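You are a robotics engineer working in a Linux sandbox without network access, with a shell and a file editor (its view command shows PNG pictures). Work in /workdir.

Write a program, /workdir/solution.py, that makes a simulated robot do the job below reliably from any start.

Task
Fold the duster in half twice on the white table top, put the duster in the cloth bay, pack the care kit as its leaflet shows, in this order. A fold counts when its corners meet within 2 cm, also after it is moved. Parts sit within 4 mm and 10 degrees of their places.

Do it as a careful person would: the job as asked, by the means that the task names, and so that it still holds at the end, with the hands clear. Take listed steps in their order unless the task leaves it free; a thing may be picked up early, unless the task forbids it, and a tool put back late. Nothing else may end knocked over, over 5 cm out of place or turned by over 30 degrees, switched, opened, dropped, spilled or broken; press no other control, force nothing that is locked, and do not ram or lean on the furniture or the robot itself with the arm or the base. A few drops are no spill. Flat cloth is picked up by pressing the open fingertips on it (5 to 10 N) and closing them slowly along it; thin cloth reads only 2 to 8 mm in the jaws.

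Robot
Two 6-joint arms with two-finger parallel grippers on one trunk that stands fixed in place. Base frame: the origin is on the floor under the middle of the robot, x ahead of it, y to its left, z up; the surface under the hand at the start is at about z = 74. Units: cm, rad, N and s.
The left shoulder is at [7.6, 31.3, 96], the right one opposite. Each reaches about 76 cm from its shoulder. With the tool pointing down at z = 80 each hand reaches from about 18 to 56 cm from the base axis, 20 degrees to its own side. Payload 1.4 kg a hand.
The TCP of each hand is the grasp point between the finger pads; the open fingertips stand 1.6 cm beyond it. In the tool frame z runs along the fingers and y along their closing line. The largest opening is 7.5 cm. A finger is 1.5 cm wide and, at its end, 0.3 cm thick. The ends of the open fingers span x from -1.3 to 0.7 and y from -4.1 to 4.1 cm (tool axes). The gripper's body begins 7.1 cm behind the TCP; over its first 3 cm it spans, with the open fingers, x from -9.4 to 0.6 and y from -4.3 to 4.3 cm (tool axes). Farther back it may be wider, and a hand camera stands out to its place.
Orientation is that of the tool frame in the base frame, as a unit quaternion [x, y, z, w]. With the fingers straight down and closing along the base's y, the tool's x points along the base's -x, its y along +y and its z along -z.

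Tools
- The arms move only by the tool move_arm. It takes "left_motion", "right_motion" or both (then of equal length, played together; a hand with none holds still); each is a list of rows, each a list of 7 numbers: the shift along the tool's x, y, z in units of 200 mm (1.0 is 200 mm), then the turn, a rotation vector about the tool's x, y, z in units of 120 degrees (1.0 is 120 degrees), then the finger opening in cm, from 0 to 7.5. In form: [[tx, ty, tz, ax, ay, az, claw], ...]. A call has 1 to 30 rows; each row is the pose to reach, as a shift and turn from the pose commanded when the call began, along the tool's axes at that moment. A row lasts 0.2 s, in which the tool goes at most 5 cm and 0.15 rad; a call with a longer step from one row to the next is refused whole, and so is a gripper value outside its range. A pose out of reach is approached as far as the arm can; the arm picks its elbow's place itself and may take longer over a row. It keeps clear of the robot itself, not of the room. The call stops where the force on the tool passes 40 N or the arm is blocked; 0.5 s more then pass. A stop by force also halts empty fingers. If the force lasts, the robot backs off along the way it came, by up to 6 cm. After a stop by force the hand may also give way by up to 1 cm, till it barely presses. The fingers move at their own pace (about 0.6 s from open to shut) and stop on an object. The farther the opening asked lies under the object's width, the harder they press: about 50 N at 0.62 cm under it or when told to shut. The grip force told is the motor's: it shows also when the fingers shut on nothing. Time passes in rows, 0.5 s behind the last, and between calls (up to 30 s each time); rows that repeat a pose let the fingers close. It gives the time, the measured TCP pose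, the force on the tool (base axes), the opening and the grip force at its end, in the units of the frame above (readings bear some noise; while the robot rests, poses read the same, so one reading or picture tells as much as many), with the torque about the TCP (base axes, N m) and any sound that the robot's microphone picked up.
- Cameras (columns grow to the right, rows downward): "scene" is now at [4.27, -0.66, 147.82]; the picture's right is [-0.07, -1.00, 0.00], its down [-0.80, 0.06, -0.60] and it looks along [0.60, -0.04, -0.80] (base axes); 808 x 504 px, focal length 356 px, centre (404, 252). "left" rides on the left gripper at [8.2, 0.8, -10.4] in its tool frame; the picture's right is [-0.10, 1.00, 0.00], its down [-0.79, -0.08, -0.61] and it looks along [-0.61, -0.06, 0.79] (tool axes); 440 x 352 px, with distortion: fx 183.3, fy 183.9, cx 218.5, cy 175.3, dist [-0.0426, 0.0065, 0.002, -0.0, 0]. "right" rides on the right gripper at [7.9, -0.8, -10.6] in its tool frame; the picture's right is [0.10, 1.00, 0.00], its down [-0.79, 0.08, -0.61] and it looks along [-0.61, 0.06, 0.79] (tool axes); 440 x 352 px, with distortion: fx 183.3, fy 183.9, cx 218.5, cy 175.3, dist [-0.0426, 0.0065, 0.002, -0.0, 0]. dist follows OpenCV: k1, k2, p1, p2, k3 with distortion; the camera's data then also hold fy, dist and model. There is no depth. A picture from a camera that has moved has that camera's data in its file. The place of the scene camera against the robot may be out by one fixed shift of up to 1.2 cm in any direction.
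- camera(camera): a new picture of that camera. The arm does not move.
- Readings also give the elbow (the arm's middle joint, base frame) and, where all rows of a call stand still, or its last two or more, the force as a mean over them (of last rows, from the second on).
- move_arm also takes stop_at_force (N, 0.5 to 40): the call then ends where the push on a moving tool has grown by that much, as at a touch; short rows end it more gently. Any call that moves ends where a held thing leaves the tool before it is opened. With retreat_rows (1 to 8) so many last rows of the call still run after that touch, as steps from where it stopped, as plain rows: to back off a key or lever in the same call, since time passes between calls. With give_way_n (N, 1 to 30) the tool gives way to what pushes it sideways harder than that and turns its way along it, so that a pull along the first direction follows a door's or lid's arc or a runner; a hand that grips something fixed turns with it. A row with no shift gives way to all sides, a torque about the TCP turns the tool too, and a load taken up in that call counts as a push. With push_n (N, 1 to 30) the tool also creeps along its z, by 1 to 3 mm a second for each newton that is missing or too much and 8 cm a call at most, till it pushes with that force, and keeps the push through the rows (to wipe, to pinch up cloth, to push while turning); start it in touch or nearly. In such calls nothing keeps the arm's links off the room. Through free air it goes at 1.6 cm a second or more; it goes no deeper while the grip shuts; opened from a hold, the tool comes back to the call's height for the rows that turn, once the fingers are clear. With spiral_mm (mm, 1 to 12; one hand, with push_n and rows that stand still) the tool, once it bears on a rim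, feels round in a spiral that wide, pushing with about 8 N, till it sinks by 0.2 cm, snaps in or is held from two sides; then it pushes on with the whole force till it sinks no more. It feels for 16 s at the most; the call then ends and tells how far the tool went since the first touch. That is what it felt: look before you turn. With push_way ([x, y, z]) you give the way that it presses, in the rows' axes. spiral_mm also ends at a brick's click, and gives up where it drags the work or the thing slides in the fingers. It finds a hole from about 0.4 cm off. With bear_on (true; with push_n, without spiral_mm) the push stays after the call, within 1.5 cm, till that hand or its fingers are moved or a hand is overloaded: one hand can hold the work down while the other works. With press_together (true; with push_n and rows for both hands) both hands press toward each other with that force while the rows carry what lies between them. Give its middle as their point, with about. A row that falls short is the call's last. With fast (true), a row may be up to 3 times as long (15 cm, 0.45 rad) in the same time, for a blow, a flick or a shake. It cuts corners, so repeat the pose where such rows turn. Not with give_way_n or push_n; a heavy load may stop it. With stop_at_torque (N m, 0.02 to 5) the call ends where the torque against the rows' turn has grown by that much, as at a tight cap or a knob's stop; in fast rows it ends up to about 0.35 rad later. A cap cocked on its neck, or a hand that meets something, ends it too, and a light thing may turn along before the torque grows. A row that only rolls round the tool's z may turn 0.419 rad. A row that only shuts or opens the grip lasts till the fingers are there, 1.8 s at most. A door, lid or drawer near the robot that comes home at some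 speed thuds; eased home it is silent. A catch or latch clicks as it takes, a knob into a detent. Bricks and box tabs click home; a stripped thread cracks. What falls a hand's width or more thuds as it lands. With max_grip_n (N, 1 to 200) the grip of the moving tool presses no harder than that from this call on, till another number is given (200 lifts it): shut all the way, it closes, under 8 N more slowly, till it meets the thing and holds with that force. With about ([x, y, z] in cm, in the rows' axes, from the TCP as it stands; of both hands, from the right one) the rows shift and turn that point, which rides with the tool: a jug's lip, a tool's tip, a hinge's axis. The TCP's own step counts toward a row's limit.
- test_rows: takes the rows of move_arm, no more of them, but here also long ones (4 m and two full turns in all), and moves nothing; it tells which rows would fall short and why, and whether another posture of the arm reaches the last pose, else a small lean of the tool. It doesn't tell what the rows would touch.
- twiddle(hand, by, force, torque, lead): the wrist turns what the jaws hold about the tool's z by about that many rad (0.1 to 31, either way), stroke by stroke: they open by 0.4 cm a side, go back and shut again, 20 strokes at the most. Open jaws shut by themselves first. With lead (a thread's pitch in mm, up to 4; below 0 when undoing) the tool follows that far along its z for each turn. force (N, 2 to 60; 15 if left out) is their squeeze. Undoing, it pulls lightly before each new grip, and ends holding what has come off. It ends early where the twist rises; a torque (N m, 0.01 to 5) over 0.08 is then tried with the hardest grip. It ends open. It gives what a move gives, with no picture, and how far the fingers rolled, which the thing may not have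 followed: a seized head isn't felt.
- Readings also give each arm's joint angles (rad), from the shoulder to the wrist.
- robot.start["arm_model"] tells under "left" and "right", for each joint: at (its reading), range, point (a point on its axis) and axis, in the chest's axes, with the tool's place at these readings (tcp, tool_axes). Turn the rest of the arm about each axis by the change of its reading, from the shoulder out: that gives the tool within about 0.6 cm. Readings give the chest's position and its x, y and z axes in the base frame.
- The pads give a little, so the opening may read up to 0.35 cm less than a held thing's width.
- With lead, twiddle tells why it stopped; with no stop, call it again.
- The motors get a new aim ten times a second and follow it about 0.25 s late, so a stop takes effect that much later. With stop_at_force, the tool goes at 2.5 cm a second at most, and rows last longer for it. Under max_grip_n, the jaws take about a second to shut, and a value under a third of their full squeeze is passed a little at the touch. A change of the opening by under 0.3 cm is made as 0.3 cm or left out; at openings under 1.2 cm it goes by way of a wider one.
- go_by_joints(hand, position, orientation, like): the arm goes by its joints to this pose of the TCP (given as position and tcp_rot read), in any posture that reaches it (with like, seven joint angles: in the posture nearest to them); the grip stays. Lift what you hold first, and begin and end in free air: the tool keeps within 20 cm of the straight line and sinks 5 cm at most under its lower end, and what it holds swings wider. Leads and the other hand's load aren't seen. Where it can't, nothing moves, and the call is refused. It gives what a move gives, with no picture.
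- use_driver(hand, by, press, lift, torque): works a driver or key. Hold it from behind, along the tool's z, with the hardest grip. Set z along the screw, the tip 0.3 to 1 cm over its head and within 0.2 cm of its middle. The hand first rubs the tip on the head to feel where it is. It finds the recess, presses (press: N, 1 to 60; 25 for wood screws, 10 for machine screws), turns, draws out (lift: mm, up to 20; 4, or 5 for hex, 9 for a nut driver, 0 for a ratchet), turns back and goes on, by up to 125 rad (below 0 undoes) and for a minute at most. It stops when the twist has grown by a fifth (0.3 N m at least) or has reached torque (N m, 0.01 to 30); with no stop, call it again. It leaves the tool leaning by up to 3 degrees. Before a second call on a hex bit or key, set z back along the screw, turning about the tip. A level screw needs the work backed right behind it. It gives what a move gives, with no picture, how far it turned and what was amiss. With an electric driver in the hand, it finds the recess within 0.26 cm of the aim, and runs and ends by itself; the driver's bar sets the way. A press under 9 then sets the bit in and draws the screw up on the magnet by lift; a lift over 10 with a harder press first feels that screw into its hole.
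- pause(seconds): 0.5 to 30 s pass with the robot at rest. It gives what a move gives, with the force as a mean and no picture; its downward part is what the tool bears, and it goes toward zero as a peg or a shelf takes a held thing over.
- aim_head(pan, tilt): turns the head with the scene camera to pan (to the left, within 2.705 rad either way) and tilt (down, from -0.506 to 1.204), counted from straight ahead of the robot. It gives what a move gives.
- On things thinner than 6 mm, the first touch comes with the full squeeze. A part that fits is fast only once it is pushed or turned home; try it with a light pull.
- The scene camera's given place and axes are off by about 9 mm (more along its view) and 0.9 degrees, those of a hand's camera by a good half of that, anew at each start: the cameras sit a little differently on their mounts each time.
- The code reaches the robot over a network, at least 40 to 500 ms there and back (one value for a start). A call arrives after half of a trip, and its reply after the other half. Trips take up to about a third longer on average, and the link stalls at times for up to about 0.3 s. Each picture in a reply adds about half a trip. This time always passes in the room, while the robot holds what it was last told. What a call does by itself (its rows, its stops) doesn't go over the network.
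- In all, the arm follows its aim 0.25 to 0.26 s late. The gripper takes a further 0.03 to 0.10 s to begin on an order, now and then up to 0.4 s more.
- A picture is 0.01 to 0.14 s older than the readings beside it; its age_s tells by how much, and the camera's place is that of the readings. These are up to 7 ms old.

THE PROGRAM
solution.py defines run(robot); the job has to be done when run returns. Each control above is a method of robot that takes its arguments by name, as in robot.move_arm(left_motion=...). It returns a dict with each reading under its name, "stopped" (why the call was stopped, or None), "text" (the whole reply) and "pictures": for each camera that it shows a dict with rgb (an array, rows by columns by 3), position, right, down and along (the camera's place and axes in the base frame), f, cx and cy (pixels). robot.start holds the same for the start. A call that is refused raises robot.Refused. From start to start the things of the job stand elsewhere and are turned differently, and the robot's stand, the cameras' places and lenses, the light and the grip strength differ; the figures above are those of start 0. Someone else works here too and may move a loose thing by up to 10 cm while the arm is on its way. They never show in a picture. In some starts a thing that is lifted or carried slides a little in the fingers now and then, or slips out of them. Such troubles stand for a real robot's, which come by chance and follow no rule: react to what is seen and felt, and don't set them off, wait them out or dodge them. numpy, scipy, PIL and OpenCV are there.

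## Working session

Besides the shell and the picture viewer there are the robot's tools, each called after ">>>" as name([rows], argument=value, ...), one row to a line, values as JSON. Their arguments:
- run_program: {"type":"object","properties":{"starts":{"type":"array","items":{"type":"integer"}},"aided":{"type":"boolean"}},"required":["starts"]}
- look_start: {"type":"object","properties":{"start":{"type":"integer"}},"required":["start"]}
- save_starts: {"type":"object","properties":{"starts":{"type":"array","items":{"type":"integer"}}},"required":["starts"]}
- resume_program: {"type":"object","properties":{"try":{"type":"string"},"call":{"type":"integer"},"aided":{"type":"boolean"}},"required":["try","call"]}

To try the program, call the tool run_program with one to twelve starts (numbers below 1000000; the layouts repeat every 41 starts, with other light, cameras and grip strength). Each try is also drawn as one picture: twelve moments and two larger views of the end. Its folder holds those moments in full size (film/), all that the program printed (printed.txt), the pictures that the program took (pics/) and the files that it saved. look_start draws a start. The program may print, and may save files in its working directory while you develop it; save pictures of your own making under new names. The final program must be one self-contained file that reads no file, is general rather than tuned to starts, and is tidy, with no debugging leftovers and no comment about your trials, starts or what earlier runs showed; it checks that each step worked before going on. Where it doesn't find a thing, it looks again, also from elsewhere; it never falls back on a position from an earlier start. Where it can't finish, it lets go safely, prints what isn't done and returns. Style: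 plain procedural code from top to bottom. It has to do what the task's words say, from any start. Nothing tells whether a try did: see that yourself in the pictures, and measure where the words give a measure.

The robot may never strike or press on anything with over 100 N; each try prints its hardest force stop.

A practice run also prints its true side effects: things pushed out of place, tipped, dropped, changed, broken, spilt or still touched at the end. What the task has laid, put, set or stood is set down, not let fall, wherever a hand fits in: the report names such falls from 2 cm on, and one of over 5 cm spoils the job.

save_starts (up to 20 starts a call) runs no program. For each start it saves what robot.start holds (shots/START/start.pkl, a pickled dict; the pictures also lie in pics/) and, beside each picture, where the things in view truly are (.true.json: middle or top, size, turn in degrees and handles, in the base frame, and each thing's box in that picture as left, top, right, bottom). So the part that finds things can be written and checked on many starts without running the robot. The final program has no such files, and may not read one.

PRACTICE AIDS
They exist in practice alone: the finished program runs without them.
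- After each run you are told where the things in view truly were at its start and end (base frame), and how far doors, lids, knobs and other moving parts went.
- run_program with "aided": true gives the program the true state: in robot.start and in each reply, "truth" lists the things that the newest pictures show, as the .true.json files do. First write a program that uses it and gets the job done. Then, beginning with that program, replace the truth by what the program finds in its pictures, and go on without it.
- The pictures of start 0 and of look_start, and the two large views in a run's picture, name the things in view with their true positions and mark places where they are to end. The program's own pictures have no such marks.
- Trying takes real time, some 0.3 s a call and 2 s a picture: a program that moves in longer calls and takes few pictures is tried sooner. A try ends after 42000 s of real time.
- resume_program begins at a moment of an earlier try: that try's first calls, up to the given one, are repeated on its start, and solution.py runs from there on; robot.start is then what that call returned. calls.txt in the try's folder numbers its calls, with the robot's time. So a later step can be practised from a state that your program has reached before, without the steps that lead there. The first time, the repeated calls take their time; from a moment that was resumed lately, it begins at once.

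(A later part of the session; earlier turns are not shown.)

```bash
cd /workdir; cat dev/d_parts.py
```

```text
# ---------------------------------------------------------------- what stands where

TABLE = box_shape((68.0, 118.0, 3.0), "white")
SEEN = 0.3


def find_table(view):
    """The middle of the table top: its outline is tried round about the caddy and the duster."""
    spots = grid(S["caddy"][0][:2] + [0, 18], S["caddy"][0][:2] + [26, 46], 0.5)
    return best_pose(TABLE, [view], spots, TABLE_Z - 1.5, [np.eye(3)])[1][0][:2]


def block(low, high):
    """An obstacle (pose, half sizes, is round) that is square to the base frame."""
    low, high = np.array(low, float), np.array(high, float)
    return ((low + high) / 2, np.eye(3)), (high - low) / 2, False


def obstacles(without=()):
    """Everything that a hand has to keep off, by name."""
    x, y = S["table"]
    things = {name: (pose, PARTS[name]["size"] / 2, PARTS[name]["round"]) for name, pose in S["parts"].items()}
    things["caddy"] = (raised(S["caddy"], 1.55), np.append(CADDY_HALF, 1.55), False)
    things["bay"] = (chain(S["caddy"], (np.array([BAY_X, 0, 2.0]), np.eye(3))), np.array([11.0, 11.0, 2.0]), False)
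    things["plate"] = block((-20, -46, 78), (15.5, 46, 83))
    things["leaflet"] = block((x + 9, y - 52, 70), (x + 30, y - 1, 101))
    things["next table"] = block((0, y + 61, 70), (x + 40, y + 120, 78))
    if S["duster"] is not None:
        things["duster"] = S["duster"]
    return {name: thing for name, thing in things.items() if name not in without}


def distances(points, thing):
    (p, R), half, is_round = thing
    q = (points - p) @ R
    over = np.abs(q) - half
    if is_round:
        over = np.stack([np.hypot(q[..., 0], q[..., 1]) - half[0], over[..., 2]], -1)
    return np.linalg.norm(np.maximum(over, 0), axis=-1) + np.minimum(over.max(-1), 0)


def clearance(points, things):
    return min(float(distances(points, thing).min()) for thing in things.values())


def hand_points(opening):
    """Points on the fingers, the gripper's body and its camera, in tool axes."""
    body = [[-4.4 + 5 * math.cos(a), 5 * math.sin(a), z] for a in np.arange(10) * math.pi / 5
            for z in (-7.1, -10.0, -14.0, -18.0)]
    rail = [[x, y, -7.1] for x in (0.6, -2.0, -4.5, -7.0) for y in np.linspace(-7, 7, 7)]
    camera = [[8.6 + x, y, -11.4 + z] for x in (-1.7, 1.7) for y in (-2.2, 0, 2.2) for z in (-1.7, 1.7)]
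    return np.vstack([finger_points(opening, 1), finger_points(opening, -1), body, rail, camera, [[4.0, 0, -11.0]]])


def placed(points, pose):
    return pose[0] + points @ pose[1].T


def table_spots(step, border):
    x, y = S["table"]
    return grid((max(x - 34 + border, 17), y - 59 + border), (x + 34 - border, y + 59 - border), step)


def is_upright(pose):
    return pose[1][2, 2] > 0.95


def search_part(name, views, near=None, radius=0.0):
    """Looks for the part in these pictures, standing or fallen, wherever nothing else is known to be."""
    spots = table_spots(0.5, 0.0) if near is None else grid(near[:2] - radius, near[:2] + radius, 0.3)
    places = np.column_stack([spots, np.full(len(spots), TABLE_Z + 1)])
    room = np.min([distances(places, thing) for thing in obstacles((name, "duster", "plate")).values()], 0)
    spots = spots[room > 0.3]
    if not len(spots):
        return None
    standing, fallen = (find_part(name, views, spots, lying) for lying in (False, True))
    score, pose = fallen if fallen[0] > standing[0] + 0.08 else standing
    print("search", name, len(views), "%.2f %.2f" % (standing[0], fallen[0]), pose and pose[0])  # DEV
    return pose if score > SEEN else None


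def overview(hand, spot, side):
    """A picture of the spot by a hand's camera, from well above everything and from one side."""
    yaw = bearing(hand, spot) + side
    reach = np.clip(norm(spot[:2] - BASE[hand][:2]) - 6, 24, 40)
    p = at(BASE[hand][:2] + reach * heading(bearing(hand, spot) - side / 2), 94.0)
    p[0] = max(p[0], 25.0)
    here = S["aim"][hand]
    travel({hand: [raised(here, max(0.0, 94 - here[0][2])), (p, tool(yaw, 0.05))]})
    return look(hand)


def locate(name):
    """Finds a part that is not where it was thought to be: first from the head, then also with the hands' cameras."""
    last = S["parts"].pop(name, None)
    park("left", "right")
    views = [look("scene")]
    pose = search_part(name, views) if name != "white" else None
    middle = at(S["table"] + [-10, 25], TABLE_Z)
    for spot in ([] if last is None else [last[0]]) + [middle, middle - [0, 35, 0], middle + [-12, 12, 0]]:
        if pose is None:
            hand = "left" if spot[1] > -5 else "right"
            views += [overview(hand, spot, side) for side in (-0.4, 0.4)]
            park(hand)
            pose = search_part(name, views)
    if pose is None:
        raise Failed(f"the part '{name}' is not to be found")
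    S["parts"][name] = pose


# ---------------------------------------------------------------- planning a part's move

GRIP_HEIGHT = {"pot": 5.2, "tin": 4.65, "bottle": 6.2, "cork": 6.0, **{stick: 5.7 for stick in STICKS}}


def grasp_of(name, pitch, crosswise):
    """The tool's pose in the part's frame, and how wide the part is between the fingers."""
    size, R = PARTS[name]["size"], tool(math.pi / 2 * crosswise, pitch)
    pad = at((0, 0), GRIP_HEIGHT[name] - 1.0 - size[2] / 2)
    return (pad - R @ [-0.3, 0, 1.0], R), size[1 - crosswise]


def variants(name, pose):
    """The poses in which the part looks the same."""
    count = 24 if PARTS[name]["round"] else 2 if name == "cork" else 4
    return [turned(pose, 2 * math.pi * k / count) for k in range(count)]


def tool_on(pose, grasp):
    """The tool's pose for this grasp of a part at pose, with the fingertips kept off the table."""
    held_at = chain(pose, grasp)
    return raised(held_at, max(0.0, TABLE_Z + 0.35 - placed(finger_points(2, 1), held_at)[:, 2].min()))


def easiest(hand, options, grasp, opening, things, limit=math.inf):
    """Of (cost, part's pose) options the cheapest at which the hand can hold the part, clear of everything."""
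    ranked = []
    for cost, pose in options:
        held_at = tool_on(pose, grasp)
        q = motor_joints(hand, *held_at)
        spare = min((q - LOW).min(), (HIGH - q).min())
        if spare > 0.04 and abs(held_at[1][2, 1]) < 0.15:
            ranked.append((cost + 0.25 * abs(q[5]) + 0.3 * abs(q[4]) + 2 * max(0.0, 0.3 - spare), pose, held_at))
    best, points = None, hand_points(opening)
    for cost, pose, held_at in sorted(ranked, key=lambda entry: entry[0]):
        if cost >= limit:
            break
        cloud = placed(points, held_at)
        room = min(clearance(cloud, things), cloud[:, 2].min() - TABLE_Z + 0.5)
        cost += 0.8 * max(0.0, 1.5 - room)
        if room > 0.3 and cost < limit and (held_at[0][0] > 29 or accepted(
                hand, [(held_at[0] + [10, 0, 8], held_at[1]), raised(held_at, 6), held_at])):
            best, limit = (cost, pose), cost
    return best


def plan_move(hand, name, goals, pitches, without=()):
    """The best way for a hand to take the part and set it at one of the (cost, pose) goals, or None."""
    things, best = obstacles((name, *without)), None
    starts = [(0.0, pose) for pose in variants(name, S["parts"][name])]
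    for pitch in sorted(np.radians(pitches), key=abs):
        for crosswise in (0, 1) if name == "cork" else (0,):
            grasp, width = grasp_of(name, pitch, crosswise)
            limit = (best["cost"] if best else math.inf) - abs(pitch)
            start = easiest(hand, starts, grasp, min(width + 2.0, OPEN), things, limit)
            goal = start and easiest(hand, goals, grasp, width + 0.8, things, limit - start[0])
            if goal:
                best = {"hand": hand, "name": name, "cost": abs(pitch) + start[0] + goal[0], "grasp": grasp,
                        "width": width, "start": start[1], "goal": goal[1], "pitch": pitch}
    return best


def standing_places(name, hand, wanted, allowed):
    """(cost, pose) for standing the part on free table at one of the allowed spots, cheaper near wanted."""
    spots = table_spots(2.0, 5.5)
    spots = spots[allowed(spots) & (spots[:, 0] > 27) & (np.linalg.norm(spots - BASE[hand][:2], axis=1) < 56)]
    places = np.column_stack([spots, np.full(len(spots), TABLE_Z + 2)])
    room = np.min([distances(places, thing) for thing in obstacles((name,)).values()], 0) - PARTS[name]["size"][0] / 2
    costs = np.where(room > 2.5, 0.06 * np.linalg.norm(spots - wanted, axis=1) + 0.3 * np.maximum(0, 6 - room), np.inf)
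    order = [i for i in np.argsort(costs) if np.isfinite(costs[i])]
    z = TABLE_Z + PARTS[name]["size"][2] / 2
    return [(costs[i], (at(spots[i], z), rot([0, 0, bearing(hand, spots[i]) + turn])))
            for i in order[:10] + order[10::12] for turn in (0, 0.75, -0.75, math.pi / 2, -math.pi / 2)]


# ---------------------------------------------------------------- moving a part

def go_over(hand, goal, load=None, without=()):
    """Takes the hand, and the points of its load, to goal by way of a height that clears everything."""
    points, things = hand_points(S["grip"][hand]), obstacles(without)
    points = points if load is None else np.vstack([points, load])
    here = S["aim"][hand]
    for level in np.arange(TABLE_Z + 2.5, TABLE_Z + 15, 1.5):
        way = [raised(pose, max(0.0, level - placed(points, pose)[:, 2].min())) for pose in (here, goal)]
        way[1:1] = [(at([29, pose[0][1]], pose[0][2]), pose[1]) for pose in way
                    if pose[0][0] < 28 and abs(pose[0][1]) < 48 and norm(goal[0][:2] - here[0][:2]) > 6]
        frames = frames_along({hand: way})[len(frames_along({hand: way[:1]})):]
        if all(clearance(placed(points, frame[hand][:2]), things) > 1.2 for frame in frames):
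            break
    return travel({hand: way + [goal]})


def settle(hand, goal, step=2.0):
    """Moves to goal and takes up once what the soft joints leave between the command and the pose."""
    whole = straight(hand, *goal, step=step)
    behind = goal[0] - S["pose"][hand][0]
    if whole and 0.12 < norm(behind) < 1.0:
        whole = straight(hand, goal[0] + behind, goal[1])
    return whole


def closer_look(name, view, pose, radius):
    """The part's pose in a hand's picture if it still rests the same way near pose; else None."""
    shape = PARTS[name]
    turns = [0.0] if shape["round"] and is_upright(pose) else np.arange(-0.3, 0.31, 0.15)
    score, found = best_pose(shape, [view], grid(pose[0][:2] - radius, pose[0][:2] + radius, 0.2), pose[0][2],
                             [rot([0, 0, turn]) @ pose[1] for turn in turns])
    keep(view, name + "_look", shapes=[(shape, found)] if found else [])  # DEV
    print("look", name, "%.2f" % score, found and found[0] - pose[0], S["truth"].get(TN[name], {}).get("centre"))  # DEV
    return found if score > (0.2 if name == "white" else SEEN) else None


def take(plan):
    """Grips the part as planned. Gives its pose in the tool's frame, or None if it was not there or not gripped."""
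    hand, name, grasp, pose = plan["hand"], plan["name"], plan["grasp"], plan["start"]
    S["grip"][hand] = min(plan["width"] + 2.0, OPEN)
    top = placed(PARTS[name]["edges"][0], pose)[:, 2].max()
    above = top + 1.0 - placed(finger_points(2, 1), tool_on(pose, grasp))[:, 2].min()
    if not go_over(hand, raised(tool_on(pose, grasp), above)):
        return None
    for radius, height in ((1.6, above), (0.6, 0.0)):
        seen = closer_look(name, look(hand), pose, radius)
        if seen is None:
            straight(hand, *raised(S["aim"][hand], above - height))
            return None
        pose = S["parts"][name] = seen
        goal = tool_on(pose, grasp)
        if height and norm(goal[0][:2] - S["pose"][hand][0][:2]) > 0.3:
            straight(hand, *raised(goal, height))
        if (height or norm(goal[0] - S["pose"][hand][0]) > 0.15) and not settle(hand, goal):
            straight(hand, *raised(S["aim"][hand], above))
            return None
    set_grip([hand], [plan["width"] + 0.8, plan["width"] + 0.3, 0.0, 0.0])
    st(hand, "gripped")  # DEV
    if not holds(plan):
        let_go_of(plan)
        return None
    view = look(hand)
    pose = S["parts"][name] = closer_look(name, view, pose, 0.4) or pose
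    return chain(inverse(view["tool"]), pose)


def holds(plan):
    return abs(gap(plan["hand"]) - plan["width"]) < 0.7


def let_go_of(plan, by=1.6):
    """Opens the fingers and lifts them clear of the part."""
    hand = plan["hand"]
    set_grip([hand], [min(plan["width"] + extra, OPEN) for extra in (0.3, by, by)])
    travel({hand: [raised(S["aim"][hand], 4.0 if plan["name"] != "bottle" else 8.0)]}, step=2.0)


def in_hand(plan, view, held):
    """The part's pose in the tool's frame as this picture shows it; it can slide or swing between the pads."""
    shape, mounted = PARTS[plan["name"]], dict(view, pose=S["fix"][plan["hand"]]["mount"])
    tries = [fit_pose(shape, [mounted], (held[0] + held[1][:, 2] * -slid, held[1]), [0.1, 0.03, 0.3, 0, 0.03, 0.01], (3, 2, 1.5))
             for slid in (0.0, 0.4, 0.8, 1.3)]
    scores = [float(support(shape, [mounted], p[None], R)[0]) for p, R in [held] + tries]
    best = int(np.argmax(np.array(scores) + [0.06, 0, 0, 0, 0]))
    print("in hand", np.round(scores, 2), held[0], tries[0][0] - held[0], np.degrees(rotvec(tries[0][1] @ held[1].T)), best)  # DEV
    return ([held] + tries)[best]


def carry(plan, held, goal):
    """Carries the part till it is at the pose goal. Tells whether it is still in the hand."""
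    hand, name = plan["hand"], plan["name"]
    S["parts"].pop(name, None)
    load = placed(PARTS[name]["edges"][0][::4], held)
    for _ in range(2):
        if go_over(hand, chain(goal, inverse(held)), load) or not holds(plan):
            break
    return holds(plan)


def stand(plan, held):
    """Carries the part to its goal on the table and sets it down."""
    hand, name, goal = plan["hand"], plan["name"], plan["goal"]
    if not carry(plan, held, raised(goal, 2.0)):
        return False
    held = in_hand(plan, look(hand), held)
    travel({hand: [chain(raised(goal, height), inverse(held)) for height in (1.0, 0.4, 0.0, -0.3)]}, step=1.0)
    st(hand, "stood")  # DEV
    S["parts"][name] = (at(chain(S["pose"][hand], held)[0], goal[0][2]), goal[1])
    let_go_of(plan)
    return True


def shift_part(hand, name, wanted, allowed):
    """Stands the part elsewhere, first moving a part that is in the way. Tells whether there was a way to try."""
    pitches = (-45, -30, -15, 0, 10, 20, 30, 40, 48, 55, 60)
    goals = standing_places(name, hand, wanted, allowed)
    plan = plan_move(hand, name, goals, pitches)
    if plan is None:
        for other in [other for other in S["parts"] if other != name and other not in S["packed"]]:
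            if plan is None and plan_move(hand, name, goals, pitches, (other,)):
                spot = S["parts"][name][0][:2]
                goals = standing_places(other, hand, S["table"] + [-15, 45],
                                        lambda spots: np.linalg.norm(spots - spot, axis=1) > 22)
                plan = plan_move(hand, other, goals, pitches)
    if plan is None:
        return False
    print("shift", hand, plan["name"], "pitch %.0f cost %.2f" % (np.degrees(plan["pitch"]), plan["cost"]), plan["start"][0], plan["goal"][0])  # DEV
    held = take(plan)
    if held is None or not stand(plan, held):
        locate(plan["name"])
    return True


# ---------------------------------------------------------------- packing

def pocket_pose(name):
    x, y = ROUND_POCKETS[name][:2] if name in ROUND_POCKETS else (FRONT_ROW_X, S["stick pockets"].get(name, 0.0))
    seat = np.array([x, y, FLOOR_Z + PARTS[name]["size"][2] / 2])
    return chain(S["caddy"], (seat, rot([0, 0, math.pi / 2])))


def read_labels(views):
    """Which stick belongs in which pocket, from the colours of the labels in front of the pockets."""
    spots = placed(np.array([[LABEL_X, y, FOAM_Z] for y in STICK_POCKETS_Y]), S["caddy"])
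    votes = np.zeros((4, 4))
    for view in views:
        pixels = project(view, spots)
        votes += [sample(likeness(view, stick), pixels) * sample(view["free"], pixels, 0) for stick in STICKS]
    print("labels", votes)  # DEV
    return {STICKS[i]: STICK_POCKETS_Y[j] for i, j in zip(*linear_sum_assignment(-votes))}


def without_load(view, plan, held):
    """The same picture with what the held part covers left out."""
    outline = project(dict(view, pose=S["fix"][plan["hand"]]["mount"]), placed(PARTS[plan["name"]]["edges"][0], held))
    covered = cv2.fillPoly(np.zeros_like(view["free"]), [cv2.convexHull(np.int32(outline + 0.5))], 1)
    return dict(view, free=view["free"] * (1 - cv2.dilate(covered, np.ones((7, 7), np.uint8))))


def insert(plan, held):
    """Carries the part over its pocket, lines it up by the hand's camera and sets it in."""
    hand, name = plan["hand"], plan["name"]
    seat, depth = chain(inverse(S["caddy"]), plan["goal"]), FOAM_Z - FLOOR_Z
    if not carry(plan, held, raised(plan["goal"], depth + 1.0)):
        return False
    for attempt in range(3):
        for _ in range(4):
            view = look(hand)
            held = in_hand(plan, view, held)
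            caddy = fit_pose(CADDY, [without_load(view, plan, held)], S["caddy"], [0.5, 0.5, 0.3, 0.005, 0.005, 0.02], (7, 4, 2, 1.5))
            goal = chain(raised(chain(caddy, seat), depth + 0.5), inverse(held))
            off, turn = goal[0] - view["tool"][0], rotvec(goal[1] @ view["tool"][1].T)
            keep(view, name + "_servo", shapes=[(CADDY, caddy), (PARTS[name], chain(view["tool"], held))], k=2)  # DEV
            print("servo", name, off, np.degrees(turn), "caddy", caddy[0] - S["caddy"][0], "true", np.array(S["truth"].get(TN[name], {}).get("centre", [0, 0, 0])) - S["truth"].get("care kit caddy", {}).get("centre", [0, 0, 0]) - seat[0], S["truth"].get(TN[name], {}).get("tilt"))  # DEV
            if norm(off[:2]) < 0.08 and off[2] > -0.4 and norm(turn) < 0.025:
                break
            straight(hand, *nudged(S["aim"][hand], np.append(off, turn)))
        seated = goal[0][2] - depth - 0.5
        straight(hand, *raised(S["aim"][hand], -1.6), step=0.5, rest=1)
        st(hand, "down %.2f" % (S["pose"][hand][0][2] - seated))  # DEV
        still = [{hand: (*S["aim"][hand], 0.0)}] * 3
        down = [float(v) for v in S["aim"][hand][1].T @ -UP]
        if S["pose"][hand][0][2] > seated + depth - 0.5:
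            play(still, push_n=6, spiral_mm=5, push_way=down)
            st(hand, "spiral %.2f" % (S["pose"][hand][0][2] - seated))  # DEV
            print(S["last"]["text"].split("\n")[-3:])  # DEV
        else:
            straight(hand, *raised(S["aim"][hand], seated - 0.4 - S["pose"][hand][0][2]), step=0.6, rest=1)
            st(hand, "home %.2f" % (S["pose"][hand][0][2] - seated))  # DEV
        if not holds(plan):
            return False
        if S["pose"][hand][0][2] < seated + 1.0:
            break
        straight(hand, *raised(S["aim"][hand], 3.0))
        resync(hand)
    S["parts"][name] = chain(S["caddy"], seat)
    let_go_of(plan, 0.9)
    return True


def pack(name):
    """Gets the part into its pocket; the left hand first passes it over where the right one cannot reach it."""
    relay = np.array([max(30.0, S["table"][0] - 27), -8.0])
    for _ in range(8):
        goals = [(0.0, pose) for pose in variants(name, pocket_pose(name))]
        plan = plan_move("right", name, goals, (-15, 0, 5, 10, 15, 20))
        if plan is not None:
            print("insert", name, "pitch %.0f cost %.2f" % (np.degrees(plan["pitch"]), plan["cost"]), plan["start"][0], np.degrees(angle_of(-chain(plan["goal"], plan["grasp"])[1][:, 0])))  # DEV
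            held = take(plan)
            if held is not None and insert(plan, held):
                S["packed"].append(name)
                return
            locate(name)
            continue
        hands = ("left", "right") if S["parts"][name][0][1] > 3 else ("right", "left")
        for hand in hands:
            if hand == "left" or S["aim"]["left"][0][1] < 45:
                park("right" if hand == "left" and S["aim"]["right"][0][1] > -25 else "left")
            if shift_part(hand, name, relay - [0, 8 * (hand == "right")], lambda spots: spots[:, 1] > S["caddy"][0][1]):
                if hand == "left" and S["parts"][name][0][1] < 15:
                    park("left")
                break
        else:
            raise Failed(f"no hand can get at the part '{name}'")
    raise Failed(f"the part '{name}' is not in its pocket")


def survey_things(views):
    """Finds the caddy, the table and the parts in the survey's pictures."""
    views = [studied(view) for view in views]
    score, S["caddy"] = find_caddy([view for view in views if view["name"] != "left"])
    if score < SEEN:
        raise Failed("the caddy is not to be found")
    S.update(table=find_table(views[0]), parts={}, packed=[], duster=None)
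    S["stick pockets"] = read_labels([view for view in views if view["name"] == "right"])
    print("caddy", score, S["caddy"][0], "table", S["table"], S["stick pockets"])  # DEV
    for name in PARTS:
        pose = search_part(name, [view for view in views if view["name"] != "right"])
        if pose is None:
            locate(name)
        else:
            S["parts"][name] = pose
```

```bash
cd /workdir; cat dev/b_cal.py dev/dbg2.py dev/p5.py dev/k11.py
```

```text
# ---------------------------------------------------------------- calibration

# Poses of the left hand (x, y, z, yaw, pitch, roll) from which it surveys the room; the right hand mirrors them.
SURVEY = [(26, 38, 95, 0.3, 0.0, 0.0), (38, 34, 93, -0.5, 0.15, 0.25), (47, 30, 95, 0.1, 0.55, 0.0),
          (30, 24, 94, 0.6, 0.0, 0.0), (25, 22, 99, -0.3, 0.2, -0.3), (45, 12, 94, -0.45, 0.5, 0.25),
          (32, 10, 94, -1.2, 0.05, 0.0), (34, 8, 93, 0.1, 0.1, -0.25)]
FINGER_POINTS = np.array([[0.72, 3.86, 1.38], [0.72, -3.86, 1.38]])
NO_CHANGE = (np.zeros(3), np.eye(3))


def gripper_silhouette(views):
    """What stays dark in all of a hand's pictures is its own gripper. Gives that mask and the fingertips' pixels."""
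    brightest = np.max([view["rgb"].max(2) for view in views], 0)
    fine = cv2.resize(brightest, None, fx=4, fy=4, interpolation=cv2.INTER_CUBIC)
    tips = []
    for guess in project(dict(views[0], pose=S["fix"][views[0]["name"]]["told mount"]), FINGER_POINTS):
        corner = ((guess + 0.5) * 4).astype(int) - 80
        patch = fine[corner[1]:corner[1] + 190, corner[0]:corner[0] + 160]
        level = (np.percentile(patch, 5) + np.median(patch[:40])) / 2
        _, labels, stats, _ = cv2.connectedComponentsWithStats((patch < level).astype(np.uint8))
        rows, columns = np.nonzero(labels == 1 + np.argmax(stats[1:, cv2.CC_STAT_AREA]))
        tips.append((corner + [columns[rows < rows.min() + 4].mean() + 0.5, rows.min()]) / 4 - 0.5)
    return (brightest < level).astype(np.uint8), np.array(tips)


def features(cam, hidden):
    """The picture's key points as rays with descriptors, and its straight edges as normals of their planes."""
    grey = cv2.cvtColor(cam["rgb"], cv2.COLOR_RGB2GRAY)
    free = 1 - cv2.dilate(hidden, np.ones((15, 15), np.uint8))
    points, marks = cv2.SIFT_create(1500, contrastThreshold=0.015).detectAndCompute(
        np.uint8(np.sqrt(grey / 255) * 255), free)
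    ends = cv2.createLineSegmentDetector().detect(grey)[0].reshape(-1, 2, 2)
    ends = ends[(np.linalg.norm(ends[:, 0] - ends[:, 1], axis=1) > 25) & (sample(free, ends.mean(1)) > 0)]
    return {"rays": sights(cam, np.array([point.pt for point in points]) - 0.25),
            "marks": np.sqrt(marks / marks.sum(1, keepdims=True)),
            "edges": unit(np.cross(sights(cam, ends[:, 0]), sights(cam, ends[:, 1])))}


def matching_rays(a, b, pose_a, pose_b, slack):
    """Pairs of key points that look alike and whose rays meet within slack."""
    rays_a, rays_b, base = a["rays"] @ pose_a[1].T, b["rays"] @ pose_b[1].T, unit(pose_b[0] - pose_a[0])
    meet = (np.abs(unit(np.cross(base, rays_a)) @ rays_b.T) < slack) & \
           ((rays_a @ base)[:, None] > rays_b @ base - slack)
    alike = np.where(meet, a["marks"] @ b["marks"].T, 0)
    i, j = np.arange(len(alike)), alike.argmax(1)
    best, mutual = alike[i, j], alike.argmax(0)[j] == i
    alike[i, j] = 0
    good = mutual & (best > 0.88) & (1 - best < 0.62 * (1 - alike.max(1)))
    return np.stack([a["rays"][i[good]], b["rays"][j[good]]], 1)


def arm_fix(hand, change, lean):
    """Joint offsets, the column's shift and lean, and the tool's offset on the wrist, from 15 and 2 numbers."""
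    tilt = rot([*lean, 0])
    return {"joints": change[:6], "base": (BASE[hand] - tilt @ BASE[hand] + change[6:9], tilt),
            "tool": nudged(NO_CHANGE, change[9:15])}


def fit_calibration(views):
    """Adjusts the arms and the scene camera till all pictures agree and the room's edges are plumb and level."""
    arm = [0.012, 0.012, 0.004, 0.03, 0.03, 0.04, 0.8, 0.25, 0.1] + [0.05] * 3 + [0.006] * 3
    backlash = [0.0025, 0.0008, 0.0008, 0.0014, 0.002, 0.002]
    spread = np.array(2 * arm + [0.015] * 2 + [1.0] * 3 + [0.02] * 3 + len(views) * backlash)
    found = [features(view, S["own gripper"].get(view["name"], 0 * view["rgb"][..., 0])) for view in views]
    joints = [view["name"] in SIDE and joints_for(
        view["name"], *chain(view["pose"], inverse(S["fix"][view["name"]]["told mount"]))) for view in views]

    def fixes(x):
        return {"left": arm_fix("left", x[:15], x[30:32]), "right": arm_fix("right", x[15:30], x[30:32])}

    def poses(x):
        result, fix = [], fixes(x)
        for view, q, play_now in zip(views, joints, x[38:].reshape(-1, 6)):
            name = view["name"]
            if name == "scene":
                result.append(nudged(view["pose"], x[32:38]))
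            else:
                wrist = chain(fix[name]["base"], pose_for(name, q + fix[name]["joints"] + play_now))
                result.append(chain(chain(wrist, fix[name]["tool"]), S["fix"][name]["mount"]))
        return result

    def errors(x):
        p, R = (np.array(part) for part in zip(*poses(x)))
        a, b = np.einsum("nkij,nkj->kni", R[pairs], rays)
        base = p[pairs[:, 1]] - p[pairs[:, 0]]
        miss = (np.cross(base, a) * b).sum(1) / np.linalg.norm(np.hstack([np.cross(base, a), np.cross(base, b)]), axis=1)
        return np.concatenate([miss, (R[edge_view, edge_axis] * edges).sum(1)])

    x = np.zeros(len(spread))
    for slack, edge_slack, scales in ((0.13, 0.0, (0.05, 0.02, 0.008)), (0.03, 0.03, (0.01, 0.005)),
                                      (0.012, 0.012, (0.004, 0.004))):
        now = poses(x)
        matches = {(i, j): matching_rays(found[i], found[j], now[i], now[j], slack)
                   for i in range(len(views)) for j in range(i)}
        matches = {pair: both for pair, both in matches.items() if len(both) >= 4}
        pairs = np.array([pair for pair, both in matches.items() for _ in both])
        rays = np.vstack(list(matches.values()))
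        edge_view = np.concatenate([np.full(len(one["edges"]), i) for i, one in enumerate(found)])
        edges = np.vstack([one["edges"] for one in found])
        off_axis = np.abs(np.vstack([one["edges"] @ pose[1].T for one, pose in zip(found, now)]))
        straight_ones = off_axis.min(1) < edge_slack
        edge_view, edges, edge_axis = edge_view[straight_ones], edges[straight_ones], off_axis.argmin(1)[straight_ones]
        x = robust_fit(errors, x, spread, scales)
    for hand, fix in fixes(x).items():
        S["fix"][hand].update(fix)
    S["fix"]["scene"] = x[32:38]
    S["dev x"] = x  # DEV
    return int((np.abs(errors(x)[:len(pairs)]) < 0.005).sum())


def fit_mount(hand, views, tools):
    """Finds how the camera sits on the gripper from where the fingertips show in its pictures."""
    told = [chain(inverse(held_at), view["pose"]) for view, held_at in zip(views, tools)]
    told = (np.mean([p for p, _ in told], 0), Rotation.from_matrix([R for _, R in told]).mean().as_matrix())
    S["fix"][hand]["told mount"] = told
    S["own gripper"][hand], tips = gripper_silhouette(views)
    change = robust_fit(lambda x: (project(dict(views[0], pose=nudged(told, x)), FINGER_POINTS) - tips).ravel(),
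                        np.zeros(6), [0.4] * 3 + [0.005] * 3, (5, 1, 0.3))
    S["fix"][hand]["mount"] = nudged(told, change)
    S["dev mount " + hand] = change  # DEV


def calibrate():
    """Surveys the room with all three cameras and works out the arms' and cameras' errors. Gives the pictures."""
    S["grip"] = {hand: OPEN for hand in SIDE}
    park("left", "right")
    note(S["robot"].aim_head(pan=0.0, tilt=1.03))
    views, tools = [raw_picture("scene")], {hand: [] for hand in SIDE}
    for both in zip(SURVEY, SURVEY[::-1]):
        travel({hand: [(np.array([x, y * SIDE[hand], z], float), tool(yaw * SIDE[hand], pitch, roll * SIDE[hand]))]
                for hand, (x, y, z, yaw, pitch, roll) in zip(SIDE, both)})
        note(S["robot"].pause(seconds=0.5))
        for hand in SIDE:
            views.append(raw_picture(hand))
            tools[hand].append(S["read"][hand])
    park("left", "right")
    for hand in SIDE:
        fit_mount(hand, [view for view in views if view["name"] == hand], tools[hand])
    if fit_calibration(views) < 250:
        raise Failed("the cameras' pictures could not be brought to agree")
    note(S["last"])
    for hand in SIDE:
        S["aim"][hand] = true_pose(hand, S["sent"][hand])
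    return [calibrated(view) for view in views]


def begin(robot):
    S.clear()
    S.update(robot=robot, read={}, pose={}, sent={}, aim={}, grip={hand: OPEN for hand in SIDE},
             fix={hand: arm_fix(hand, np.zeros(15), np.zeros(2)) for hand in SIDE})
    S["own gripper"] = {}
    note(robot.start)
    resync("left", "right")


import pickle, builtins
_LOGF=open('log.txt','w')
def print(*a):
    builtins.print('%6.1f'%S.get('last',{}).get('time',0),*a,file=_LOGF); _LOGF.flush()
np.set_printoptions(suppress=True,precision=2,linewidth=200)
d=math.radians
_N=[0]
TN={'pot':'touch up pot','tin':'green beeswax tin','bottle':'worktop oil bottle','cork':'cork block',**{c:c+' filler stick' for c in ("black", "brown", "yellow", "white")}}
def tr():
    t=S.get('truth',{}).get('duster')
    return t and (t['own_corners'],t['lies_open'],t['top_z'])
def keep(cam,tag,pts=(),shapes=(),k=1):
    _N[0]+=1
    im=cv2.resize(cam['rgb'][:,:,::-1],None,fx=k,fy=k,interpolation=cv2.INTER_CUBIC).copy()
    for p in pts:
        u=(project(cam,p)+.5)*k-.5; cv2.drawMarker(im,(int(round(u[0])),int(round(u[1]))),(255,0,0),cv2.MARKER_CROSS,9,1)
    for sh,pose in shapes:
        _,px,_,ok=edges_seen(sh,cam,pose[0][None],pose[1])
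        for u in (px[ok]+.5)*k-.5: cv2.circle(im,(int(round(u[0])),int(round(u[1]))),0,(255,255,0),-1)
    cv2.imwrite(f's{_N[0]:03d}_{tag}.png',im if cam['name']=='scene' else im[::-1,::-1])
def snap(name='scene',tag=''):
    c=picture(name); keep(c,name+tag); print('snap',_N[0],name,tag,tr()); return c
def st(h,tag=''):
    l=S['last']; print(tag,h,'p',S['pose'][h][0],'aim',S['aim'][h][0],'F',l[h+'_ft_force'],'T',l[h+'_wrist_torque'],'gap',l[h+'_finger_gap'],l[h+'_gripper_force'],l['stopped'])
def top(tag='',cam=None,pts=(),k=7,c=None):
    cam=cam or picture('scene'); _N[0]+=1
    c=c if c is not None else S['zone']['middle']
    x1,y1=c[0]+25,c[1]+25
    X,Y=np.meshgrid(x1-np.arange(50*k)/k,y1-np.arange(50*k)/k,indexing='ij')
    im=sample(cam['rgb'],project(cam,np.stack([X,Y,0*X+74.2],-1)))[:,:,::-1].copy()
    t=S['truth'].get('duster')
    if t:
        for i,q in enumerate(t['own_corners']): cv2.putText(im,str(i),(int((y1-q[1])*k)-4,int((x1-q[0])*k)+4),0,0.5,(255,0,0),1)
    for q in pts: cv2.drawMarker(im,(int((y1-q[1])*k),int((x1-q[0])*k)),(0,160,0),cv2.MARKER_CROSS,9,1)
    cv2.imwrite(f's{_N[0]:03d}_{tag}.png',im)
    print('top',_N[0],tag,tr())
    return cam
def dist():
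    if not tr(): return
    C=np.array(tr()[0]); print('   dist',[round(norm(C[i]-C[j]),1) for i,j in((0,1),(1,2),(2,3),(3,0),(0,2),(1,3))])
def dump(tag):
    pickle.dump({k:v for k,v in S.items() if k not in('robot','last')},open(f'state_{tag}.pkl','wb'))
for f in('a_core','b_cal','c_see','d_parts'): exec(open(f+'.py').read())
import pickle,time
np.set_printoptions(suppress=True,precision=2,linewidth=200)
accepted=lambda *a:True
for s in (3,7,12,18,20,22):
    F,V=pickle.load(open(f'/tmp/views{s}.pkl','rb')); S.update(F); t0=time.time()
    print(s,V[0]['truth']['white table top']['top']); survey_things([v for v in V if v['tag']=='survey']); print(time.time()-t0)
    if s<10:
      for n in PARTS:
        t0=time.time(); p=plan_move('left',n,standing_places(n,'left',np.array([30,-8]),lambda s:s[:,1]>-30),(-45, -30, -15, 0, 10, 20, 30, 40, 48, 55, 60))
        old=S['parts'][n]; S['parts'][n]=p['goal']; q=plan_move('right',n,[(0.0, pose) for pose in variants(n, pocket_pose(n))],(-15, 0, 5, 10, 15, 20))
        print(n,old[0],np.degrees(p['pitch']).round(),round(p['cost'],2),p['goal'][0],q and (np.degrees(q['pitch']).round(),round(q['cost'],2),np.degrees(angle_of(-chain(q["goal"], q["grasp"])[1][:, 0])).round()),round(time.time()-t0,1)); S['parts'][n]=pocket_pose(n)
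exec(open('a_core.py').read()); exec(open('b_cal.py').read())
import pickle,time
np.set_printoptions(suppress=True,precision=2,linewidth=200)
D=pickle.load(open('/tmp/true.pkl','rb'))
def load16(s):
    d=pickle.load(open(f'../runs/016_start{s}/log.pkl','rb')); V=[]
    for l in d['log']:
        c=l['cam']; v=dict(pose=(c['p'],c['R']),f=c['f'],c=c['c'],dist=c['dist'],rgb=c['rgb'],name=l['name'],tag=l['tag'],truth=l['truth'],gap=7.5)
        h=l['name']
        if h!='scene': v['read']=(np.array(l['last'][h+'_position']),Rotation.from_quat(l['last'][h+'_tcp_rot']).as_matrix())
        V.append(v)
    return V,d['start']
if __name__=='__main__':
  for s in (3,7,12,18,20,22):
    t0=time.time(); V,start=load16(s)
    begin(type('R',(),dict(start=start))); W=[v for v in V if v['tag']=='survey']
    for h in SIDE: fit_mount(h,[v for v in W if v['name']==h],[v['read'] for v in W if v['name']==h])
    n=fit_calibration(W); x=S['dev x']; print(s,n,round(time.time()-t0,1),'lean',np.degrees(x[30:32]),'scene',x[32:35],np.degrees(x[35:38]))
    for h,k in(('left',0),('right',15)):
        E=[]
        for i,v in enumerate([v for v in V if v['tag']!='touch']):
            if v['name']==h:
                p,R=calibrated(v)['pose']; E.append(np.r_[p-D[s]['p'][i],np.degrees(rotvec(R@D[s]['R'][i].T))])
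        print('  ',h[0],np.degrees(x[k:k+6]),x[k+6:k+9],x[k+9:k+12],np.degrees(x[k+12:k+15]),'mount',S['dev mount '+h][:3],'\n       err',np.mean(E,0),np.std(E,0))
    print('   touch',[ (calibrated(v)['tool'][0]+calibrated(v)['tool'][1]@TIP)[[0,2]] for v in V if v['tag']=='touch'])
    pickle.dump(({k:S[k] for k in('fix','own gripper')},[calibrated(v) for v in V]),open(f'/tmp/views{s}.pkl','wb'))
```

```bash
cd /workdir; cat dev/cl2.py; cat dev/show.py; nproc; free -g
```

```text
# ---------------------------------------------------------------- the duster

def cloth_mask(rgb):
    r, g, b = np.moveaxis(cv2.GaussianBlur(rgb, (0, 0), 0.7).astype(np.float32) + 2, -1, 0)
    mask = ((r > 1.3 * g) & (r < 2.4 * g) & (r > 2.5 * b) & (r > 35)).astype(np.uint8)
    return cv2.morphologyEx(mask, cv2.MORPH_CLOSE, np.ones((3, 3), np.uint8))


def cloth_outline(cam, z, near, radius):
    """The outline, on the level z, of the largest orange patch that comes within radius of near."""
    best, most = None, 12.0
    for contour in cv2.findContours(cloth_mask(cam["rgb"]), cv2.RETR_EXTERNAL, cv2.CHAIN_APPROX_NONE)[0]:
        if len(contour) < 30:
            continue
        points = on_plane(cam, contour[:, 0], z)[:, :2]
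        apart = np.linalg.norm(points - near, axis=1)
        points = points[apart < 55]
        if apart.min() < radius and len(points) > 20:
            area = cv2.contourArea(points.astype(np.float32))
            if area > most:
                best, most = points, area
    return best


def middle_of(outline):
    m = cv2.moments(outline.astype(np.float32))
    return np.array([m["m10"], m["m01"]]) / m["m00"]


def see_cloth(tag=""):
    cam = picture("scene")
    outline = cloth_outline(cam, TABLE_Z + 0.2, S["zone"]["middle"], 25)
    top(tag, cam)  # DEV
    if outline is None:
        raise Failed("the duster is not to be seen")
    return outline


def farthest(points, direction):
    reach = points @ direction
    return points[reach > reach.max() - 0.15].mean(0)


def tip_pose(hand, tip, yaw=None, pitch=0.0, headroom=0.0):
    """The pose that has the fingertips at tip, leaning no more than the reach needs."""
    tip = np.asarray(tip, float)
    yaw = bearing(hand, tip) if yaw is None else yaw
    for lean in np.arange(pitch, 1.55, 0.03):
        R = tool(yaw, lean)
        if min(margin(hand, tip - R @ TIP + UP * up, R) for up in (0, headroom)) > 0.1:
            break
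    return tip - R @ TIP, R


def tip_of(hand):
    p, R = S["pose"][hand]
    return p + R @ TIP


def press_down(hand, openings, force):
    """Presses the fingertips straight down on what lies under them while the fingers move."""
    p, R = S["aim"][hand]
    rows = [{hand: (p - UP * 0.04 * (k + 1), R, opening)} for k, opening in enumerate(openings)]
    return play(rows, push_n=force, push_way=[float(v) for v in R.T @ -UP])


def let_up(hand, height):
    """Lifts the hand after pressing and takes the pose reached as the commanded one."""
    straight(hand, S["aim"][hand][0] + UP * height)
    S["aim"][hand] = S["pose"][hand]


def find_corner(hand, guess, out, yaw=None, width=3.0, feel=True):
    """Finds a corner of the duster with the hand's camera and feels the table's height there."""
    place = guess + S["shift"][hand]
    z = S["floor"][hand]
    p, R = tip_pose(hand, at(place, z), yaw, headroom=6)
    S["grip"][hand] = width
    here = S["aim"][hand]
    high = max(here[0][2], z + 12)
    travel({hand: [(at(here[0], high), here[1]), (p + UP * 10, R), (p + UP * 6, R)]})
    for look in range(2 if feel else 1):
        cam = picture(hand)
        outline = cloth_outline(cam, z + 0.2, place, 7)
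        if outline is None:
            return None
        place = farthest(outline[np.linalg.norm(outline - place, axis=1) < 7], out)
        print("corner", hand, look, place, "z", z, "guess", guess)  # DEV
        if look == 0 and feel:
            straight(hand, at(place + 3.0 * out, z + 2) - R @ TIP, R)
            press_down(hand, [width] * 10, 3)
            z = tip_of(hand)[2] - 0.1
            st(hand, "felt")  # DEV
            let_up(hand, 4)
            straight(hand, at(place, z + 4) - R @ TIP, R)
    keep(cam, hand + "_corner", [at(place, z + 0.2)])  # DEV
    S["shift"][hand] = 0.5 * (S["shift"][hand] + place - guess)
    S["floor"][hand] = z
    return at(place, z), R


def pinch(hand, tip, R, width=3.0, force=6):
    S["grip"][hand] = width
    play(rows_through([{hand: (tip + UP * up - R @ TIP, R, width)} for up in (4, 2, 0.6)], 3.0))
    closing = [float(v) for v in np.arange(width - 0.4, 0.5, -0.4)]
    if not press_down(hand, [width] * 5 + closing + [0.0] * 4, force):
        press_down(hand, [0.0] * 4, force)
    st(hand, "pinch")  # DEV
    print("   asked", tip, "got", tip_of(hand))  # DEV
    let_up(hand, 3.5)
    st(hand, "up")  # DEV
    return gap(hand) > 0.07


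def take_corner(hand, guess, out, yaw=None, inset=1.4):
    found = find_corner(hand, guess, out, yaw)
    for deeper in (0.0, 1.0, 2.0):
        if found is not None and pinch(hand, found[0] - at(out, 0) * (inset + deeper), found[1]):
            return True
    return False


def let_go(*hands):
    play([{hand: (S["aim"][hand][0] + UP * 0.05 * k, S["aim"][hand][1], opening) for hand in hands}
          for k, opening in enumerate([0.6, 1.2, 1.8, 2.4, 2.4], 1)])
    travel({hand: [(S["aim"][hand][0] + UP * 7, S["aim"][hand][1])] for hand in hands}, step=2.5)


def both_poses(x, y, z, span, pitch=0.0):
    return {hand: tip_pose(hand, [x, y + SIDE[hand] * span / 2, S["floor"][hand] + z], -0.4 * SIDE[hand], pitch)
            for hand in SIDE}


def both_through(stations, step=3.0):
    poses = [both_poses(*station) for station in stations]
    return travel({hand: [pose[hand] for pose in poses] for hand in SIDE}, step=step)


def stretch(x, y, z, span):
    """Draws the hands apart till the cloth between them is taut; gives their distance then."""
    both_through([(x, y, z, span)])
    while span < 44:
        span += 2.5
        both_through([(x, y, z, span)])
        apart = norm(tip_of("left") - tip_of("right"))
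        print("stretch", span, round(apart, 2), gap("left"), gap("right"))  # DEV
        if span - apart > 1.5:
            break
    return apart

import sys,glob,cv2,numpy as np,os
run=sys.argv[1]; 
if not os.path.isdir(run): run=sorted(glob.glob(f'/workdir/runs/*_start{run}*'))[-1]
fs=sorted(glob.glob(run+'/s[0-9]*.png')+glob.glob(run+'/s[0-9]*.jpg'))
if len(sys.argv)>2 and sys.argv[2]!='all':
    sel=[]
    for a in sys.argv[2].split(','):
        sel+=range(int(a.split('-')[0]),int(a.split('-')[-1])+1)
    fs=[f for f in fs if int(os.path.basename(f)[1:4]) in sel]
H=int(sys.argv[3]) if len(sys.argv)>3 else 352
rows=[];cur=[];W=1760
for f in fs:
    im=cv2.imread(f); im=cv2.resize(im,(im.shape[1]*H//im.shape[0],H),interpolation=cv2.INTER_AREA if H<im.shape[0] else cv2.INTER_CUBIC)
    cv2.putText(im,os.path.basename(f)[1:-4],(4,16),0,0.55,(0,0,255),2)
    if sum(c.shape[1] for c in cur)+im.shape[1]>W and cur: rows.append(cur);cur=[]
    cur.append(im)
rows.append(cur)
rows=[np.hstack(r) for r in rows]; W=max(r.shape[1] for r in rows)
cv2.imwrite('/tmp/m.png',np.vstack([np.pad(r,((0,0),(0,W-r.shape[1]),(0,0))) for r in rows])); print(run,len(fs))
2
               total        used        free      shared  buff/cache   available
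Mem:               3           0           3           0           0           3
Swap:              0           0           0
```

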